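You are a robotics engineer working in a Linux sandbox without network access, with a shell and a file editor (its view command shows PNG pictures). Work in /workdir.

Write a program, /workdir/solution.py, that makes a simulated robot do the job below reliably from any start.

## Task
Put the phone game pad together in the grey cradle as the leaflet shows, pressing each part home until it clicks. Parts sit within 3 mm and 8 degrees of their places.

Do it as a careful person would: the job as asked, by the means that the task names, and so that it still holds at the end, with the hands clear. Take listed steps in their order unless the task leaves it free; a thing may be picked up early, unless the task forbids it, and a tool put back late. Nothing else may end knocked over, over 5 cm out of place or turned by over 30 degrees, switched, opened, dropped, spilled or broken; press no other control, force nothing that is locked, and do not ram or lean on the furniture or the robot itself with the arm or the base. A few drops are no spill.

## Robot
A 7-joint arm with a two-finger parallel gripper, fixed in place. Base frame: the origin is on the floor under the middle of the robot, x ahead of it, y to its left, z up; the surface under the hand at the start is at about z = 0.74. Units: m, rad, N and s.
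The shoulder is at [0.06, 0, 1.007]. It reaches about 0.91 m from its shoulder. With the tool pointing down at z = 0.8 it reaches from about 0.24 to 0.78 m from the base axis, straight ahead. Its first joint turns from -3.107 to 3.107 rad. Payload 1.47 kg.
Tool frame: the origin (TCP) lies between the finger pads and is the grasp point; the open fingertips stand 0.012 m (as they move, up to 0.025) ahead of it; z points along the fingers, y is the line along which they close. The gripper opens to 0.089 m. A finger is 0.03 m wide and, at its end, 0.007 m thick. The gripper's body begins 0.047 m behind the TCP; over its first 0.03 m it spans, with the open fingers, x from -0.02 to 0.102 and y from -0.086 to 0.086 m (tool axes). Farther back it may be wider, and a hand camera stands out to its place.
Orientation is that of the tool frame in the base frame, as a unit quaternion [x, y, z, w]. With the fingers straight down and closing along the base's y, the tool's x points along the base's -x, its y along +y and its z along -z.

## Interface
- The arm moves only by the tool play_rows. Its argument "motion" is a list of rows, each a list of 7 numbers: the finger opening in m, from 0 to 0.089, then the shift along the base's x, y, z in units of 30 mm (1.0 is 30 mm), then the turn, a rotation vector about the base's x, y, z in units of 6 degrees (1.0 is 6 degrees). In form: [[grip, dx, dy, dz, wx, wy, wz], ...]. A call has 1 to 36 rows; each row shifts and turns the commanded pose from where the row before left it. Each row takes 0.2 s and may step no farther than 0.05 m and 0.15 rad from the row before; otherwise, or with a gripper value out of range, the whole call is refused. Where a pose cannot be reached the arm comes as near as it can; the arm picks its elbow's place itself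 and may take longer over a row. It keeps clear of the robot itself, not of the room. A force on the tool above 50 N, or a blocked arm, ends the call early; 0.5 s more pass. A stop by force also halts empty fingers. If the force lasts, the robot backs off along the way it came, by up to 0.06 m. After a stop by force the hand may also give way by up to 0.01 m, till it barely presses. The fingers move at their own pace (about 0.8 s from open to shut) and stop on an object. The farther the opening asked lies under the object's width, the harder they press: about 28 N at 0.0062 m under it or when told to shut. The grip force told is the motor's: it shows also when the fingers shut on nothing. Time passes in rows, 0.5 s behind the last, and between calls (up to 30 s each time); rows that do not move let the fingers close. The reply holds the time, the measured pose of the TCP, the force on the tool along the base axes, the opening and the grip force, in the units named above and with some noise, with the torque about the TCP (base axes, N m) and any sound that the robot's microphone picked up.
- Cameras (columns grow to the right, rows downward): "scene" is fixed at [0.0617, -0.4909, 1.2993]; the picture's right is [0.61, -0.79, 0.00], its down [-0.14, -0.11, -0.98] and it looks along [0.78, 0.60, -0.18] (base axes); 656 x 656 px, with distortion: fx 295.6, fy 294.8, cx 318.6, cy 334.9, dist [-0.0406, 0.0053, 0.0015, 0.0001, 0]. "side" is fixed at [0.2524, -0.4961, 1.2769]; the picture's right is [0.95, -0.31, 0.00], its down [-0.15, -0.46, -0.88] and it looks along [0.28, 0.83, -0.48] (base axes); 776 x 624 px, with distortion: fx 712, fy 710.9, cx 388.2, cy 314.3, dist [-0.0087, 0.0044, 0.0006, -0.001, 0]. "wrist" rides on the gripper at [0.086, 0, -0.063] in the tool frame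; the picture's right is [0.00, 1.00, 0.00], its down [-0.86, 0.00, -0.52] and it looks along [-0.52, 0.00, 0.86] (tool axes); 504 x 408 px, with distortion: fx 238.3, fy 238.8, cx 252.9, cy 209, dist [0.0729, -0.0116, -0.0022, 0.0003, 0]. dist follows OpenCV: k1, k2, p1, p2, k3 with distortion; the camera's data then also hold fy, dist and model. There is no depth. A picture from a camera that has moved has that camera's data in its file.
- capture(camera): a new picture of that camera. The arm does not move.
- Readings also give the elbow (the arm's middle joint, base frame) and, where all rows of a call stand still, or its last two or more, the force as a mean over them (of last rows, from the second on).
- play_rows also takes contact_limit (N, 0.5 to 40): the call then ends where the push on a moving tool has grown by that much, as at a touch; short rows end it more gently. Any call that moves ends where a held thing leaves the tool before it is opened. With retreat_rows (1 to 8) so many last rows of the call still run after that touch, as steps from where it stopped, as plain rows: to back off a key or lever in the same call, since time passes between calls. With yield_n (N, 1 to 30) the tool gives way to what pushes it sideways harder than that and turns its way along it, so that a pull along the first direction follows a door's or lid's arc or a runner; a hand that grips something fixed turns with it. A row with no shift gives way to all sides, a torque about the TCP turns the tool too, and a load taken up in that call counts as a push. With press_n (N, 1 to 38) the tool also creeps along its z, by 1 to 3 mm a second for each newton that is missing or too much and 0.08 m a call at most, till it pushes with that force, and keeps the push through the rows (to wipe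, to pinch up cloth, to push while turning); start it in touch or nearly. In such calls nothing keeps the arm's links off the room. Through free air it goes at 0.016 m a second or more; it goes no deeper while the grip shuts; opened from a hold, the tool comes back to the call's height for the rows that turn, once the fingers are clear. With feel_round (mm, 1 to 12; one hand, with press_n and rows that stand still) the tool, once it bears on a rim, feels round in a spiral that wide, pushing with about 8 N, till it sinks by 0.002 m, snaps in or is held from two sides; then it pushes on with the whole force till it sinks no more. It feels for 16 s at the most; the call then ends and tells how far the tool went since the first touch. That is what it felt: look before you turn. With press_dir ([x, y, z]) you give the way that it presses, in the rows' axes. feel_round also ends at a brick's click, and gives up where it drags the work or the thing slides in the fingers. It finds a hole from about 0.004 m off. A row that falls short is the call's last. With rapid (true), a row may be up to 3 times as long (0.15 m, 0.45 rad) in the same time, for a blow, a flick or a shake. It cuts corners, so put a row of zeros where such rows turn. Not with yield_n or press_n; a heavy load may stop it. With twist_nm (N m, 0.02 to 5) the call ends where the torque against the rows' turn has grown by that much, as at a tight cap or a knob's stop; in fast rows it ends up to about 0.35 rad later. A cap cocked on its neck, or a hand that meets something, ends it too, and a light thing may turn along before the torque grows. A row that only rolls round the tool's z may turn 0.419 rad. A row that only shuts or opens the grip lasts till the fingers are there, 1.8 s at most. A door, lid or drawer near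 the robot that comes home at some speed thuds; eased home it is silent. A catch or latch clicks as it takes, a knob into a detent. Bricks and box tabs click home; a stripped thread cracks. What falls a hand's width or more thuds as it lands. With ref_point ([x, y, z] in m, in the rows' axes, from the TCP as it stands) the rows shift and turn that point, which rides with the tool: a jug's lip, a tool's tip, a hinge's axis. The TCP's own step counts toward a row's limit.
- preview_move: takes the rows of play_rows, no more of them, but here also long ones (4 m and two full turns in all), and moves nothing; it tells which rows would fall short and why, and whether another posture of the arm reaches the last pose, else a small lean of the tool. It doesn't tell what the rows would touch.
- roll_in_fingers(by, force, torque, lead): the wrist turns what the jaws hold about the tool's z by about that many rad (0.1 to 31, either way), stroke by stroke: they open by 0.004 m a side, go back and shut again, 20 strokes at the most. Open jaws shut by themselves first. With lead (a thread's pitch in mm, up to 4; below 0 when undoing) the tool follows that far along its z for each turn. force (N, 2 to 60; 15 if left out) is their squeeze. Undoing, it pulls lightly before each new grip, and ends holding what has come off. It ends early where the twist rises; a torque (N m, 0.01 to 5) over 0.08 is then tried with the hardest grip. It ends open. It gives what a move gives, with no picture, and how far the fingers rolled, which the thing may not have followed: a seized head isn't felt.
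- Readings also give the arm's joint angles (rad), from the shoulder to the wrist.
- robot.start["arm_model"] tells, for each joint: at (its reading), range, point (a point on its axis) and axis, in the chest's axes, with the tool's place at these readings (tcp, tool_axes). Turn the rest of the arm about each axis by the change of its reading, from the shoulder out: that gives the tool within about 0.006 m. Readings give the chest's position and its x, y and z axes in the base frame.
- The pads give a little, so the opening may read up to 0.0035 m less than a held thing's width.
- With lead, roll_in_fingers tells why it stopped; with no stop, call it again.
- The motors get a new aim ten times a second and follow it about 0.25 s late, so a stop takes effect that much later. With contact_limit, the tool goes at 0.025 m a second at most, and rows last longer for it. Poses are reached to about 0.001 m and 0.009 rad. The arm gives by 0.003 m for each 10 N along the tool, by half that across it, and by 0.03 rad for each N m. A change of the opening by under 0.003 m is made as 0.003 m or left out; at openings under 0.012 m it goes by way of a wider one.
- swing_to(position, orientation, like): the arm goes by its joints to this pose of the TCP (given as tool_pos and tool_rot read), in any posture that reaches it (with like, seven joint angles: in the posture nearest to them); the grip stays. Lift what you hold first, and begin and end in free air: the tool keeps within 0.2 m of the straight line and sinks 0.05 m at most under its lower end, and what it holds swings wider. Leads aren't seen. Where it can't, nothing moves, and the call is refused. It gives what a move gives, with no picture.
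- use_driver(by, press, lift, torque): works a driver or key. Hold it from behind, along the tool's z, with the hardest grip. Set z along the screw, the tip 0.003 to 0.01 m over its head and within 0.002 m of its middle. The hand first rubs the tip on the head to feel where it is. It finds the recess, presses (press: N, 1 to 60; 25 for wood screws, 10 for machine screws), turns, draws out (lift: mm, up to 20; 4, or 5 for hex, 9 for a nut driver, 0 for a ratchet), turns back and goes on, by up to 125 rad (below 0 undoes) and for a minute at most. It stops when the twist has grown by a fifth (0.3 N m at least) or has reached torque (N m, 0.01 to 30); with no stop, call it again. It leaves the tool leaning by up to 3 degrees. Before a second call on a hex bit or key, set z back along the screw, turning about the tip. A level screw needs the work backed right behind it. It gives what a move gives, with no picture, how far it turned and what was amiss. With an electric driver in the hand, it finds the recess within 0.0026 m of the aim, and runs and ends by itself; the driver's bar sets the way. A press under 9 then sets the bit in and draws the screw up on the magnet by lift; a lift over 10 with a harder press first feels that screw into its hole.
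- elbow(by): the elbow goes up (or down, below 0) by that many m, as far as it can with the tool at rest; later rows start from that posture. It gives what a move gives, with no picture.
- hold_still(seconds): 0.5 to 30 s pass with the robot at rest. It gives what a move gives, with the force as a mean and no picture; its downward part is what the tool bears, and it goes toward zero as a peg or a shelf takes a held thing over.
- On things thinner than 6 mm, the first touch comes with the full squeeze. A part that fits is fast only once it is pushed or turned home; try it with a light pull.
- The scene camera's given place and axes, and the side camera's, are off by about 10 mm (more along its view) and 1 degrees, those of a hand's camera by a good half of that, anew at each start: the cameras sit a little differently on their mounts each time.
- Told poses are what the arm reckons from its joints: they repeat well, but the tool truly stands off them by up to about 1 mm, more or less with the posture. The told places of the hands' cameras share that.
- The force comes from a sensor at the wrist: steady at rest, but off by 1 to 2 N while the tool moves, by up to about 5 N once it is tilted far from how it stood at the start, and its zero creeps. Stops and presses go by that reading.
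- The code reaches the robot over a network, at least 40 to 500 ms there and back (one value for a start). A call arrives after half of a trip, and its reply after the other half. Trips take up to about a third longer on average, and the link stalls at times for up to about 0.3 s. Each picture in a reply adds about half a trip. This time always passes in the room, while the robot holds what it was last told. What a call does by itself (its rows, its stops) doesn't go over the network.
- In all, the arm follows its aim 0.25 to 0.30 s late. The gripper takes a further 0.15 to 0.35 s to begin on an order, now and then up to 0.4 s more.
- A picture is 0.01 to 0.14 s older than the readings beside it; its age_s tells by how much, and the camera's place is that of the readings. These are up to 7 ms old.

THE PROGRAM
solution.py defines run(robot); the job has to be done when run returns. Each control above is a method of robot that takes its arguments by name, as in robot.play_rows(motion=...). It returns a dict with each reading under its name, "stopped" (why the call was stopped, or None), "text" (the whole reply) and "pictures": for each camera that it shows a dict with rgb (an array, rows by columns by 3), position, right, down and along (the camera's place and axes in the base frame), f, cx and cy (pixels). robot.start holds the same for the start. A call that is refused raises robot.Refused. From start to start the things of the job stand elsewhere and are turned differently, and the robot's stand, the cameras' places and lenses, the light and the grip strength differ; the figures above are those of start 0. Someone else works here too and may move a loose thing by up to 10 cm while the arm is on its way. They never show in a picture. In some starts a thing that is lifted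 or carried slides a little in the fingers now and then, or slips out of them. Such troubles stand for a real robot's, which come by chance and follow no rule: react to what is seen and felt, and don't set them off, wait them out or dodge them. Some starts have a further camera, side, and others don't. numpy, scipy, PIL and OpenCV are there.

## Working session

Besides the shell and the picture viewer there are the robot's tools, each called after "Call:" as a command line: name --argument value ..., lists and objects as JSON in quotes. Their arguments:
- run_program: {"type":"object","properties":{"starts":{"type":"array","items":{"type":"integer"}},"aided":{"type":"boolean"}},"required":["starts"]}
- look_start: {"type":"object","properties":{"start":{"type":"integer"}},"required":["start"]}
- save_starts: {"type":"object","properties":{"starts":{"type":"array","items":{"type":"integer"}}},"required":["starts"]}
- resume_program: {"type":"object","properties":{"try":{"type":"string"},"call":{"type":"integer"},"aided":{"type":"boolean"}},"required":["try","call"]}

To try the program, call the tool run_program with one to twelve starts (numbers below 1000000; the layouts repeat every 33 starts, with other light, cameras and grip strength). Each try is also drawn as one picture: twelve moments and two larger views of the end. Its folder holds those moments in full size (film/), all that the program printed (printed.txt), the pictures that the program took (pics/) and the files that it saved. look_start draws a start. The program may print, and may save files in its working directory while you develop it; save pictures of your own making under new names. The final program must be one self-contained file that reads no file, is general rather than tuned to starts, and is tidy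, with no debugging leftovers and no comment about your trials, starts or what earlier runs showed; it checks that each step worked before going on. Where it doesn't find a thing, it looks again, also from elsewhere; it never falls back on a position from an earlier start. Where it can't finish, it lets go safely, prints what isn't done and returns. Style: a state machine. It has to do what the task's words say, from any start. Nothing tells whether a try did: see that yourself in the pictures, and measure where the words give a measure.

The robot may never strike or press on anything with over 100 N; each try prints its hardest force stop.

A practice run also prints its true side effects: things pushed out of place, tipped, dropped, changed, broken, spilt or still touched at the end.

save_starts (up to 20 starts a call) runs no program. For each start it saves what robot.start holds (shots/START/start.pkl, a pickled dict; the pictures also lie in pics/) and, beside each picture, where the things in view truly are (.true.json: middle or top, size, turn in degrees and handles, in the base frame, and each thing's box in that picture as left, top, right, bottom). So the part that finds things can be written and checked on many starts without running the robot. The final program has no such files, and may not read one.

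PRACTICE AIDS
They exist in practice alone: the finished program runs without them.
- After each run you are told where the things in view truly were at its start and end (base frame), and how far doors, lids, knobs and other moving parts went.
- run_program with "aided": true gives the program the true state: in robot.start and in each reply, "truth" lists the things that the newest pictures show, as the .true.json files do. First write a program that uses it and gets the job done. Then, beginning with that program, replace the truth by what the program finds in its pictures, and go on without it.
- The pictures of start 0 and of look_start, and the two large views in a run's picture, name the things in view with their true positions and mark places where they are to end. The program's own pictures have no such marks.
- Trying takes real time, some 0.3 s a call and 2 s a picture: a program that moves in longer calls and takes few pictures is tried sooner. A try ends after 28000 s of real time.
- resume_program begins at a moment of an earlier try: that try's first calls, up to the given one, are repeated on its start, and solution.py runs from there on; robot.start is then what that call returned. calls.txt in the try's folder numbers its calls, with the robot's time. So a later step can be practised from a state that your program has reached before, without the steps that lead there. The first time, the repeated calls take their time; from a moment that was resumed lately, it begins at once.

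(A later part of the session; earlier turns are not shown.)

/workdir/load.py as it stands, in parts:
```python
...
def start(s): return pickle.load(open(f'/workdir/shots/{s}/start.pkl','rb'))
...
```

Call:
run_program --starts '[2,16,24,26,31,7,1,3,22,12]' --aided true

```text
start 2: the program ran to its end; ended at 209 s after 95 calls; force stops 0; side effects: none; picture: runs/012_start2/film.png
truly, at the start (base frame, m): pad shell middle [0.712, 0.122, 0.754], turned -93.0 degrees; pouch cell middle [0.59, -0.148, 0.756], turned -86.0 degrees; rumble motor middle [0.418, -0.15, 0.745], turned 34.0 degrees; rumble motor middle [0.406, 0.165, 0.745], turned 48.0 degrees; pad circuit board middle [0.715, 0.297, 0.754], turned -88.0 degrees; stick module middle [0.485, 0.039, 0.748], turned 67.0 degrees; stick module middle [0.63, 0.069, 0.748], turned -135.0 degrees; pad cover middle [0.731, -0.125, 0.753], turned 89.0 degrees; steering key middle [0.593, 0.312, 0.75], turned -61.0 degrees; red button middle [0.487, 0.208, 0.744], turned -134.0 degrees; orange button middle [0.526, 0.4, 0.75], turned -115.0 degrees; teal button middle [0.565, 0.474, 0.746], turned -7.0 degrees; purple button middle [0.46, 0.126, 0.746], turned 38.0 degrees; white button middle [0.466, 0.195, 0.746], turned -69.0 degrees; thumb cap middle [0.418, 0.26, 0.749], turned -162.0 degrees; thumb cap middle [0.409, 0.448, 0.749], turned -92.0 degrees
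truly, at the end (base frame, m): pad shell middle [0.712, 0.122, 0.754], turned -93.0 degrees; pouch cell middle [0.59, -0.148, 0.756], turned -86.0 degrees; rumble motor middle [0.418, -0.15, 0.745], turned 34.0 degrees; rumble motor middle [0.406, 0.165, 0.745], turned 48.0 degrees; pad circuit board middle [0.715, 0.297, 0.754], turned -88.0 degrees; stick module middle [0.485, 0.039, 0.748], turned 67.0 degrees; stick module middle [0.63, 0.069, 0.748], turned -135.0 degrees; pad cover middle [0.731, -0.125, 0.753], turned 89.0 degrees; steering key middle [0.593, 0.312, 0.75], turned -61.0 degrees; red button middle [0.487, 0.208, 0.744], turned -134.0 degrees; orange button middle [0.526, 0.4, 0.75], turned -115.0 degrees; teal button middle [0.565, 0.474, 0.746], turned -7.0 degrees; purple button middle [0.46, 0.126, 0.746], turned 38.0 degrees; white button middle [0.466, 0.195, 0.746], turned -69.0 degrees; thumb cap middle [0.418, 0.26, 0.749], turned -162.0 degrees; thumb cap middle [0.409, 0.448, 0.749], turned -92.0 degrees
first [0.5483 0.1215 0.7397] 0.87
0.83 0.74 0.83 0.42 0.77 0.84 0.76 0.84 
mount [-3.64 -0.41 -0.69] [ 0.0031  0.0095 -0.0007] pad [0.5496 0.12   0.7399] -89.97 0.0017 0.21
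16 things

start 16: the program ran to its end; ended at 242 s after 107 calls; force stops 0; side effects: none; picture: runs/012_start16/film.png
truly, at the start (base frame, m): pad shell middle [0.713, 0.034, 0.754], turned -93.0 degrees; pouch cell middle [0.526, -0.234, 0.756], turned -69.0 degrees; rumble motor middle [0.617, -0.005, 0.745], turned 5.0 degrees; rumble motor middle [0.328, -0.217, 0.745], turned 153.0 degrees; pad circuit board middle [0.715, 0.209, 0.754], turned -88.0 degrees; stick module middle [0.623, 0.105, 0.748], turned 61.0 degrees; stick module middle [0.398, -0.047, 0.748], turned 25.0 degrees; pad cover middle [0.71, -0.154, 0.753], turned -89.0 degrees; steering key middle [0.37, 0.185, 0.746], turned 70.0 degrees; red button middle [0.476, -0.365, 0.745], turned 41.0 degrees; orange button middle [0.541, 0.413, 0.746], turned 100.0 degrees; teal button middle [0.475, 0.153, 0.745], turned -94.0 degrees; purple button middle [0.456, -0.063, 0.746], turned 68.0 degrees; white button middle [0.51, 0.369, 0.746], turned -175.0 degrees; thumb cap middle [0.484, 0.036, 0.749], turned 81.0 degrees; thumb cap middle [0.437, 0.276, 0.749], turned 23.0 degrees
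truly, at the end (base frame, m): pad shell middle [0.713, 0.034, 0.754], turned -93.0 degrees; pouch cell middle [0.526, -0.234, 0.756], turned -69.0 degrees; rumble motor middle [0.617, -0.005, 0.745], turned 5.0 degrees; rumble motor middle [0.328, -0.217, 0.745], turned 153.0 degrees; pad circuit board middle [0.715, 0.209, 0.754], turned -88.0 degrees; stick module middle [0.623, 0.105, 0.748], turned 61.0 degrees; stick module middle [0.398, -0.047, 0.748], turned 25.0 degrees; pad cover middle [0.71, -0.154, 0.753], turned -89.0 degrees; steering key middle [0.37, 0.185, 0.746], turned 70.0 degrees; red button middle [0.476, -0.365, 0.745], turned 41.0 degrees; orange button middle [0.541, 0.413, 0.746], turned 100.0 degrees; teal button middle [0.475, 0.153, 0.745], turned -94.0 degrees; purple button middle [0.456, -0.063, 0.746], turned 68.0 degrees; white button middle [0.51, 0.369, 0.746], turned -175.0 degrees; thumb cap middle [0.484, 0.036, 0.749], turned 81.0 degrees; thumb cap middle [0.437, 0.276, 0.749], turned 23.0 degrees
first [0.5492 0.0159 0.7478] 0.62
0.52 0.54 0.57 0.75 0.43 0.5 0.38 0.45 
mount [-1.91  1.52 12.86] [0.0038 0.0001 0.0083] pad [0.5501 0.02   0.7389] -90.01 0.0031 0.34
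16 things

start 24: the program ran to its end; ended at 189 s after 99 calls; force stops 0; side effects: none; picture: runs/012_start24/film.png
truly, at the start (base frame, m): pad shell middle [0.252, -0.634, 0.754], turned -45.0 degrees; pouch cell middle [-0.025, -0.529, 0.756], turned -171.0 degrees; rumble motor middle [0.084, -0.304, 0.745], turned 124.0 degrees; rumble motor middle [0.153, -0.382, 0.745], turned 176.0 degrees; pad circuit board middle [0.432, -0.653, 0.754], turned -176.0 degrees; stick module middle [-0.125, -0.406, 0.748], turned 36.0 degrees; stick module middle [0.26, -0.373, 0.748], turned -12.0 degrees; pad cover middle [-0.006, -0.661, 0.753], turned -176.0 degrees; steering key middle [0.587, -0.458, 0.746], turned 143.0 degrees; red button middle [-0.005, -0.321, 0.745], turned 114.0 degrees; orange button middle [0.444, -0.583, 0.745], turned 175.0 degrees; teal button middle [0.509, -0.393, 0.746], turned -76.0 degrees; purple button middle [0.461, -0.512, 0.75], turned 145.0 degrees; white button middle [0.434, -0.504, 0.75], turned 22.0 degrees; thumb cap middle [0.507, -0.468, 0.753], turned 8.0 degrees; thumb cap middle [0.577, -0.586, 0.749], turned 62.0 degrees
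truly, at the end (base frame, m): pad shell middle [0.252, -0.634, 0.754], turned -45.0 degrees; pouch cell middle [-0.025, -0.529, 0.756], turned -171.0 degrees; rumble motor middle [0.084, -0.304, 0.745], turned 124.0 degrees; rumble motor middle [0.153, -0.382, 0.745], turned 176.0 degrees; pad circuit board middle [0.432, -0.653, 0.754], turned -176.0 degrees; stick module middle [-0.125, -0.406, 0.748], turned 36.0 degrees; stick module middle [0.26, -0.373, 0.748], turned -12.0 degrees; pad cover middle [-0.006, -0.661, 0.753], turned -176.0 degrees; steering key middle [0.587, -0.458, 0.746], turned 143.0 degrees; red button middle [-0.005, -0.321, 0.745], turned 114.0 degrees; orange button middle [0.444, -0.583, 0.745], turned 175.0 degrees; teal button middle [0.509, -0.393, 0.746], turned -76.0 degrees; purple button middle [0.461, -0.512, 0.75], turned 145.0 degrees; white button middle [0.434, -0.504, 0.75], turned 22.0 degrees; thumb cap middle [0.507, -0.468, 0.753], turned 8.0 degrees; thumb cap middle [0.577, -0.586, 0.749], turned 62.0 degrees
first [ 0.2285 -0.5089  0.7391] 0.48
0.84 0.75 0.76 0.74 0.75 0.56 0.74 0.79 
mount [ 8.05  1.29 -0.66] [ 0.0012  0.004  -0.0103] pad [ 0.22   -0.5005  0.7405] -179.97 0.0031 0.21
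16 things

start 26: the program ran to its end; ended at 213 s after 98 calls; force stops 0; side effects: none; picture: runs/012_start26/film.png
truly, at the start (base frame, m): pad shell middle [0.7, 0.244, 0.754], turned -92.0 degrees; pouch cell middle [0.568, 0.01, 0.756], turned -80.0 degrees; rumble motor middle [0.563, 0.094, 0.749], turned 67.0 degrees; rumble motor middle [0.465, 0.129, 0.749], turned 45.0 degrees; pad circuit board middle [0.7, 0.419, 0.754], turned -87.0 degrees; stick module middle [0.446, 0.269, 0.748], turned -38.0 degrees; stick module middle [0.612, 0.184, 0.748], turned 80.0 degrees; pad cover middle [0.691, -0.023, 0.753], turned 79.0 degrees; steering key middle [0.33, 0.364, 0.746], turned -151.0 degrees; red button middle [0.551, -0.083, 0.745], turned -3.0 degrees; orange button middle [0.464, 0.66, 0.746], turned 43.0 degrees; teal button middle [0.516, 0.411, 0.745], turned 7.0 degrees; purple button middle [0.484, 0.257, 0.746], turned 92.0 degrees; white button middle [0.549, 0.389, 0.746], turned -46.0 degrees; thumb cap middle [0.487, 0.312, 0.749], turned -90.0 degrees; thumb cap middle [0.446, 0.384, 0.749], turned -53.0 degrees
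truly, at the end (base frame, m): pad shell middle [0.7, 0.244, 0.754], turned -92.0 degrees; pouch cell middle [0.568, 0.01, 0.756], turned -80.0 degrees; rumble motor middle [0.563, 0.094, 0.749], turned 67.0 degrees; rumble motor middle [0.465, 0.129, 0.749], turned 45.0 degrees; pad circuit board middle [0.7, 0.419, 0.754], turned -87.0 degrees; stick module middle [0.446, 0.269, 0.748], turned -38.0 degrees; stick module middle [0.612, 0.184, 0.748], turned 80.0 degrees; pad cover middle [0.691, -0.023, 0.753], turned 79.0 degrees; steering key middle [0.33, 0.364, 0.746], turned -151.0 degrees; red button middle [0.551, -0.083, 0.745], turned -3.0 degrees; orange button middle [0.464, 0.66, 0.746], turned 43.0 degrees; teal button middle [0.516, 0.411, 0.745], turned 7.0 degrees; purple button middle [0.463, 0.235, 0.746], turned 92.0 degrees; white button middle [0.549, 0.389, 0.746], turned -46.0 degrees; thumb cap middle [0.487, 0.312, 0.749], turned -90.0 degrees; thumb cap middle [0.446, 0.384, 0.749], turned -53.0 degrees
first [0.5518 0.3006 0.7376] 0.29
0.5 0.5 0.44 0.45 0.36 0.51 0.39 0.45 
mount [-0.29 -1.72 -4.88] [0.0018 0.0026 0.0073] pad [0.5509 0.2793 0.7397] -90.14 0.0028 0.31
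16 things

start 31: the program crashed; ended at 105 s after 55 calls; force stops 0; side effects: none; picture: runs/012_start31/film.png
truly, at the start (base frame, m): pad shell middle [0.711, 0.076, 0.754], turned -71.0 degrees; pouch cell middle [0.59, -0.148, 0.756], turned -86.0 degrees; rumble motor middle [0.463, 0.047, 0.745], turned 150.0 degrees; rumble motor middle [0.465, 0.273, 0.748], turned -173.0 degrees; pad circuit board middle [0.7, 0.305, 0.754], turned -87.0 degrees; stick module middle [0.362, -0.176, 0.748], turned 8.0 degrees; stick module middle [0.782, -0.123, 0.748], turned 21.0 degrees; pad cover middle [0.692, -0.096, 0.753], turned 88.0 degrees; steering key middle [0.511, 0.4, 0.75], turned -155.0 degrees; red button middle [0.335, 0.06, 0.745], turned 0.0 degrees; orange button middle [0.542, 0.23, 0.746], turned 85.0 degrees; teal button middle [0.411, 0.343, 0.745], turned 76.0 degrees; purple button middle [0.637, 0.463, 0.746], turned -152.0 degrees; white button middle [0.615, 0.527, 0.746], turned -45.0 degrees; thumb cap middle [0.366, 0.364, 0.749], turned -146.0 degrees; thumb cap middle [0.617, 0.067, 0.749], turned -86.0 degrees
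truly, at the end (base frame, m): pad shell middle [0.711, 0.076, 0.754], turned -71.0 degrees; pouch cell middle [0.59, -0.148, 0.756], turned -86.0 degrees; rumble motor middle [0.463, 0.047, 0.745], turned 150.0 degrees; rumble motor middle [0.465, 0.273, 0.748], turned -173.0 degrees; pad circuit board middle [0.7, 0.305, 0.754], turned -87.0 degrees; stick module middle [0.362, -0.176, 0.748], turned 8.0 degrees; stick module middle [0.782, -0.123, 0.748], turned 21.0 degrees; pad cover middle [0.692, -0.096, 0.753], turned 88.0 degrees; steering key middle [0.511, 0.4, 0.75], turned -155.0 degrees; red button middle [0.335, 0.06, 0.745], turned 0.0 degrees; orange button middle [0.542, 0.23, 0.746], turned 85.0 degrees; teal button middle [0.411, 0.343, 0.745], turned 76.0 degrees; purple button middle [0.637, 0.463, 0.746], turned -152.0 degrees; white button middle [0.615, 0.527, 0.746], turned -45.0 degrees; thumb cap middle [0.366, 0.364, 0.749], turned -146.0 degrees; thumb cap middle [0.617, 0.067, 0.749], turned -86.0 degrees
first [0.5537 0.1209 0.7497] 0.87
0.45 0.29 0.37 0.29 0.36 0.47 0.34 0.43 
mount [ 7.45 -2.84  7.14] [ 0.0109 -0.0178  0.0027] pad [0.5504 0.1198 0.7408] -90.5 0.0043 0.51
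16 things
Traceback (most recent call last):
  File "solution.py", line 871, in run
    if v is not None and (t['tilt']>2 or 'button' in t['name'] or 'cap' in t['name'] or 'shell' in t['name']): see('close2 '+t['name'],P,d,slant=45*DEG,unlike=[unit(P-v.eye)])
                                                                                                               ~~~^^^^^^^^^^^^^^^^^^^^^^^^^^^^^^^^^^^^^^^^^^^^^^^^^^^^^^^^^^^^^
  File "solution.py", line 848, in see
    if not pilot.travel(T,relief): print('travel failed',tag,arm.reading['stopped'],distance(arm.tool,T))
           ~~~~~~~~~~~~^^^^^^^^^^
  File "solution.py", line 784, in travel
    arm.swing(ends[1], joints[1])
    ~~~~~~~~~^^^^^^^^^^^^^^^^^^^^
  File "solution.py", line 654, in swing
    self.note(self.robot.swing_to(
              ~~~~~~~~~~~~~~~~~~~^
Refused: it found no way there; nothing moved

start 7: the program crashed; ended at 93 s after 51 calls; force stops 0; side effects: none; picture: runs/012_start7/film.png
truly, at the start (base frame, m): pad shell middle [0.751, 0.142, 0.754], turned -91.0 degrees; pouch cell middle [0.64, -0.098, 0.756], turned -86.0 degrees; rumble motor middle [0.419, -0.081, 0.745], turned 66.0 degrees; rumble motor middle [0.682, -0.041, 0.747], turned -5.0 degrees; pad circuit board middle [0.749, 0.317, 0.754], turned -86.0 degrees; stick module middle [0.436, 0.123, 0.748], turned 48.0 degrees; stick module middle [0.511, 0.074, 0.748], turned 71.0 degrees; pad cover middle [0.753, -0.046, 0.753], turned -87.0 degrees; steering key middle [0.47, 0.474, 0.746], turned -132.0 degrees; red button middle [0.411, -0.169, 0.745], turned -145.0 degrees; orange button middle [0.429, 0.347, 0.746], turned -10.0 degrees; teal button middle [0.503, 0.139, 0.746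], turned -59.0 degrees; purple button middle [0.5, 0.218, 0.746], turned -63.0 degrees; white button middle [0.639, 0.424, 0.75], turned -164.0 degrees; thumb cap middle [0.5, 0.553, 0.749], turned -160.0 degrees; thumb cap middle [0.619, 0.278, 0.749], turned 108.0 degrees
truly, at the end (base frame, m): pad shell middle [0.751, 0.142, 0.754], turned -91.0 degrees; pouch cell middle [0.64, -0.098, 0.756], turned -86.0 degrees; rumble motor middle [0.419, -0.081, 0.745], turned 66.0 degrees; rumble motor middle [0.682, -0.041, 0.747], turned -5.0 degrees; pad circuit board middle [0.749, 0.317, 0.754], turned -86.0 degrees; stick module middle [0.436, 0.123, 0.748], turned 48.0 degrees; stick module middle [0.511, 0.074, 0.748], turned 71.0 degrees; pad cover middle [0.753, -0.046, 0.753], turned -87.0 degrees; steering key middle [0.47, 0.474, 0.746], turned -132.0 degrees; red button middle [0.411, -0.169, 0.745], turned -145.0 degrees; orange button middle [0.429, 0.347, 0.746], turned -10.0 degrees; teal button middle [0.503, 0.139, 0.746], turned -59.0 degrees; purple button middle [0.5, 0.218, 0.746], turned -63.0 degrees; white button middle [0.639, 0.424, 0.75], turned -164.0 degrees; thumb cap middle [0.5, 0.553, 0.749], turned -160.0 degrees; thumb cap middle [0.619, 0.278, 0.749], turned 108.0 degrees
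first [0.5969 0.1652 0.7384] 0.72
0.73 0.58 0.72 0.45 0.56 0.75 0.7 0.75 
mount [-2.89  6.07  0.52] [ 0.0018  0.0008 -0.0044] pad [0.5999 0.1703 0.7407] -90.08 0.002 0.3
16 things
Traceback (most recent call last):
  File "solution.py", line 871, in run
    if v is not None and (t['tilt']>2 or 'button' in t['name'] or 'cap' in t['name'] or 'shell' in t['name']): see('close2 '+t['name'],P,d,slant=45*DEG,unlike=[unit(P-v.eye)])
                                                                                                               ~~~^^^^^^^^^^^^^^^^^^^^^^^^^^^^^^^^^^^^^^^^^^^^^^^^^^^^^^^^^^^^^
  File "solution.py", line 848, in see
    if not pilot.travel(T,relief): print('travel failed',tag,arm.reading['stopped'],distance(arm.tool,T))
           ~~~~~~~~~~~~^^^^^^^^^^
  File "solution.py", line 784, in travel
    arm.swing(ends[1], joints[1])
    ~~~~~~~~~^^^^^^^^^^^^^^^^^^^^
  File "solution.py", line 654, in swing
    self.note(self.robot.swing_to(
              ~~~~~~~~~~~~~~~~~~~^
Refused: it found no way there; nothing moved

start 1: the program ran to its end; ended at 215 s after 97 calls; force stops 0; side effects: none; picture: runs/012_start1/film.png
truly, at the start (base frame, m): pad shell middle [0.222, -0.655, 0.754], turned 18.0 degrees; pouch cell middle [0.002, -0.54, 0.756], turned -176.0 degrees; rumble motor middle [-0.065, -0.336, 0.745], turned 18.0 degrees; rumble motor middle [0.259, -0.561, 0.745], turned 6.0 degrees; pad circuit board middle [0.455, -0.65, 0.754], turned -177.0 degrees; stick module middle [0.186, -0.561, 0.748], turned -94.0 degrees; stick module middle [0.4, -0.487, 0.751], turned 28.0 degrees; pad cover middle [0.001, -0.642, 0.753], turned -10.0 degrees; steering key middle [0.423, -0.339, 0.746], turned 52.0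 degrees; red button middle [0.232, -0.375, 0.745], turned 121.0 degrees; orange button middle [0.485, -0.36, 0.746], turned -122.0 degrees; teal button middle [0.342, -0.571, 0.746], turned 29.0 degrees; purple button middle [0.351, -0.431, 0.746], turned -74.0 degrees; white button middle [0.181, -0.434, 0.746], turned -174.0 degrees; thumb cap middle [0.411, -0.398, 0.749], turned -10.0 degrees; thumb cap middle [0.316, -0.377, 0.749], turned -95.0 degrees
truly, at the end (base frame, m): pad shell middle [0.222, -0.655, 0.754], turned 18.0 degrees; pouch cell middle [0.002, -0.54, 0.756], turned -176.0 degrees; rumble motor middle [-0.065, -0.336, 0.745], turned 18.0 degrees; rumble motor middle [0.259, -0.561, 0.745], turned 6.0 degrees; pad circuit board middle [0.455, -0.65, 0.754], turned -177.0 degrees; stick module middle [0.186, -0.561, 0.748], turned -94.0 degrees; stick module middle [0.4, -0.487, 0.751], turned 28.0 degrees; pad cover middle [0.001, -0.642, 0.753], turned -10.0 degrees; steering key middle [0.423, -0.339, 0.746], turned 52.0 degrees; red button middle [0.232, -0.375, 0.745], turned 121.0 degrees; orange button middle [0.485, -0.36, 0.746], turned -122.0 degrees; teal button middle [0.342, -0.571, 0.746], turned 29.0 degrees; purple button middle [0.351, -0.431, 0.746], turned -74.0 degrees; white button middle [0.232, -0.435, 0.746], turned -174.0 degrees; thumb cap middle [0.411, -0.398, 0.749], turned -10.0 degrees; thumb cap middle [0.316, -0.377, 0.749], turned -95.0 degrees
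first [ 0.2721 -0.5004  0.7325] 0.85
0.87 0.55 0.67 0.54 0.5 0.88 0.48 0.8 
mount [ 1.44  3.87 -5.54] [ 0.0069 -0.006   0.0065] pad [ 0.2707 -0.4998  0.7392] 179.87 0.0015 0.24
16 things

start 3: the program ran to its end; ended at 171 s after 102 calls; force stops 0; side effects: none; picture: runs/012_start3/film.png
truly, at the start (base frame, m): pad shell middle [0.671, 0.005, 0.754], turned -102.0 degrees; pouch cell middle [0.59, -0.248, 0.756], turned -86.0 degrees; rumble motor middle [0.46, -0.074, 0.745], turned 79.0 degrees; rumble motor middle [0.439, 0.014, 0.745], turned -33.0 degrees; pad circuit board middle [0.693, 0.207, 0.754], turned -86.0 degrees; stick module middle [0.542, -0.188, 0.752], turned -106.0 degrees; stick module middle [0.385, -0.179, 0.748], turned 109.0 degrees; pad cover middle [0.686, -0.216, 0.753], turned -81.0 degrees; steering key middle [0.416, 0.114, 0.746], turned -124.0 degrees; red button middle [0.633, -0.343, 0.745], turned -173.0 degrees; orange button middle [0.376, 0.215, 0.746], turned -180.0 degrees; teal button middle [0.396, 0.279, 0.746], turned -59.0 degrees; purple button middle [0.609, 0.237, 0.75], turned 177.0 degrees; white button middle [0.49, -0.012, 0.746], turned 48.0 degrees; thumb cap middle [0.483, 0.32, 0.752], turned -177.0 degrees; thumb cap middle [0.587, 0.129, 0.749], turned -179.0 degrees
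truly, at the end (base frame, m): pad shell middle [0.671, 0.005, 0.754], turned -102.0 degrees; pouch cell middle [0.59, -0.248, 0.756], turned -86.0 degrees; rumble motor middle [0.46, -0.074, 0.745], turned 79.0 degrees; rumble motor middle [0.439, 0.014, 0.745], turned -33.0 degrees; pad circuit board middle [0.693, 0.207, 0.754], turned -86.0 degrees; stick module middle [0.542, -0.188, 0.752], turned -106.0 degrees; stick module middle [0.385, -0.179, 0.748], turned 109.0 degrees; pad cover middle [0.686, -0.216, 0.753], turned -81.0 degrees; steering key middle [0.416, 0.114, 0.746], turned -124.0 degrees; red button middle [0.633, -0.343, 0.745], turned -173.0 degrees; orange button middle [0.376, 0.215, 0.746], turned -180.0 degrees; teal button middle [0.396, 0.279, 0.746], turned -59.0 degrees; purple button middle [0.532, 0.296, 0.75], turned 178.0 degrees; white button middle [0.49, -0.012, 0.746], turned 48.0 degrees; thumb cap middle [0.483, 0.32, 0.752], turned -177.0 degrees; thumb cap middle [0.587, 0.129, 0.749], turned -179.0 degrees
first [0.5482 0.0193 0.7361] 0.83
0.79 0.71 0.81 0.47 0.63 0.79 0.38 0.81 
mount [-6.24  1.99 -1.01] [-0.0018  0.0115  0.0105] pad [0.5507 0.0209 0.7385] -89.84 0.0017 0.28
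16 things

start 22: the program crashed; ended at 90 s after 50 calls; force stops 0; side effects: none; picture: runs/012_start22/film.png
truly, at the start (base frame, m): pad shell middle [0.576, 0.496, 0.754], turned 151.0 degrees; pouch cell middle [0.734, 0.242, 0.756], turned -41.0 degrees; rumble motor middle [0.704, 0.091, 0.745], turned -174.0 degrees; rumble motor middle [0.654, 0.064, 0.745], turned -50.0 degrees; pad circuit board middle [0.49, 0.638, 0.754], turned -42.0 degrees; stick module middle [0.622, 0.23, 0.752], turned -157.0 degrees; stick module middle [0.418, 0.339, 0.748], turned -169.0 degrees; pad cover middle [0.793, 0.37, 0.753], turned -56.0 degrees; steering key middle [0.329, 0.604, 0.75], turned 29.0 degrees; red button middle [0.529, 0.252, 0.745], turned -164.0 degrees; orange button middle [0.229, 0.415, 0.746], turned 69.0 degrees; teal button middle [0.35, 0.643, 0.75], turned -26.0 degrees; purple button middle [0.208, 0.591, 0.746], turned -18.0 degrees; white button middle [0.211, 0.655, 0.746], turned 130.0 degrees; thumb cap middle [0.381, 0.407, 0.749], turned -129.0 degrees; thumb cap middle [0.261, 0.709, 0.749], turned 97.0 degrees
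truly, at the end (base frame, m): pad shell middle [0.576, 0.496, 0.754], turned 151.0 degrees; pouch cell middle [0.734, 0.242, 0.756], turned -41.0 degrees; rumble motor middle [0.704, 0.091, 0.745], turned -174.0 degrees; rumble motor middle [0.654, 0.064, 0.745], turned -50.0 degrees; pad circuit board middle [0.49, 0.638, 0.754], turned -42.0 degrees; stick module middle [0.622, 0.23, 0.752], turned -157.0 degrees; stick module middle [0.418, 0.339, 0.748], turned -169.0 degrees; pad cover middle [0.793, 0.37, 0.753], turned -56.0 degrees; steering key middle [0.329, 0.604, 0.75], turned 29.0 degrees; red button middle [0.529, 0.252, 0.745], turned -164.0 degrees; orange button middle [0.229, 0.415, 0.746], turned 69.0 degrees; teal button middle [0.35, 0.643, 0.75], turned -26.0 degrees; purple button middle [0.208, 0.591, 0.746], turned -18.0 degrees; white button middle [0.211, 0.655, 0.746], turned 130.0 degrees; thumb cap middle [0.381, 0.407, 0.749], turned -129.0 degrees; thumb cap middle [0.261, 0.709, 0.749], turned 97.0 degrees
first [0.513  0.3937 0.7445] 0.84
0.81 0.72 0.82 0.74 0.53 0.83 0.65 0.59 
mount [-8.06 -0.56  5.16] [-0.0061 -0.0015 -0.0061] pad [0.5165 0.4025 0.74  ] -45.22 0.0023 0.24
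16 things
Traceback (most recent call last):
  File "solution.py", line 871, in run
    if v is not None and (t['tilt']>2 or 'button' in t['name'] or 'cap' in t['name'] or 'shell' in t['name']): see('close2 '+t['name'],P,d,slant=45*DEG,unlike=[unit(P-v.eye)])
                                                                                                               ~~~^^^^^^^^^^^^^^^^^^^^^^^^^^^^^^^^^^^^^^^^^^^^^^^^^^^^^^^^^^^^^
  File "solution.py", line 848, in see
    if not pilot.travel(T,relief): print('travel failed',tag,arm.reading['stopped'],distance(arm.tool,T))
           ~~~~~~~~~~~~^^^^^^^^^^
  File "solution.py", line 784, in travel
    arm.swing(ends[1], joints[1])
    ~~~~~~~~~^^^^^^^^^^^^^^^^^^^^
  File "solution.py", line 654, in swing
    self.note(self.robot.swing_to(
              ~~~~~~~~~~~~~~~~~~~^
Refused: it found no way there; nothing moved

start 12: the program ran to its end; ended at 185 s after 101 calls; force stops 0; side effects: none; picture: runs/012_start12/film.png
truly, at the start (base frame, m): pad shell middle [0.678, 0.206, 0.754], turned 162.0 degrees; pouch cell middle [0.59, -0.098, 0.756], turned -86.0 degrees; rumble motor middle [0.454, -0.127, 0.745], turned 44.0 degrees; rumble motor middle [0.486, 0.108, 0.745], turned -67.0 degrees; pad circuit board middle [0.701, 0.397, 0.754], turned -86.0 degrees; stick module middle [0.41, 0.066, 0.748], turned 154.0 degrees; stick module middle [0.44, -0.032, 0.748], turned -118.0 degrees; pad cover middle [0.704, 0.034, 0.753], turned -87.0 degrees; steering key middle [0.573, 0.548, 0.746], turned -11.0 degrees; red button middle [0.607, 0.111, 0.745], turned 175.0 degrees; orange button middle [0.359, 0.3, 0.746], turned 122.0 degrees; teal button middle [0.426, 0.32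, 0.746], turned -169.0 degrees; purple button middle [0.566, 0.275, 0.746], turned -30.0 degrees; white button middle [0.627, 0.391, 0.75], turned -15.0 degrees; thumb cap middle [0.487, 0.229, 0.749], turned 12.0 degrees; thumb cap middle [0.39, 0.465, 0.749], turned -89.0 degrees
truly, at the end (base frame, m): pad shell middle [0.678, 0.206, 0.754], turned 162.0 degrees; pouch cell middle [0.59, -0.098, 0.756], turned -86.0 degrees; rumble motor middle [0.454, -0.127, 0.745], turned 44.0 degrees; rumble motor middle [0.486, 0.108, 0.745], turned -67.0 degrees; pad circuit board middle [0.701, 0.397, 0.754], turned -86.0 degrees; stick module middle [0.41, 0.066, 0.748], turned 154.0 degrees; stick module middle [0.44, -0.032, 0.748], turned -118.0 degrees; pad cover middle [0.704, 0.034, 0.753], turned -87.0 degrees; steering key middle [0.573, 0.548, 0.746], turned -11.0 degrees; red button middle [0.607, 0.111, 0.745], turned 175.0 degrees; orange button middle [0.359, 0.3, 0.746], turned 122.0 degrees; teal button middle [0.426, 0.32, 0.746], turned -169.0 degrees; purple button middle [0.566, 0.275, 0.746], turned -30.0 degrees; white button middle [0.627, 0.391, 0.75], turned -15.0 degrees; thumb cap middle [0.487, 0.229, 0.749], turned 12.0 degrees; thumb cap middle [0.39, 0.465, 0.749], turned -89.0 degrees
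first [0.5441 0.1634 0.741 ] 0.86
0.85 0.74 0.85 0.47 0.74 0.86 0.56 0.88 
mount [-4.81  3.89  2.73] [-0.008  -0.0013 -0.0066] pad [0.5499 0.1704 0.7411] -90.17 0.0031 0.21
16 things
```

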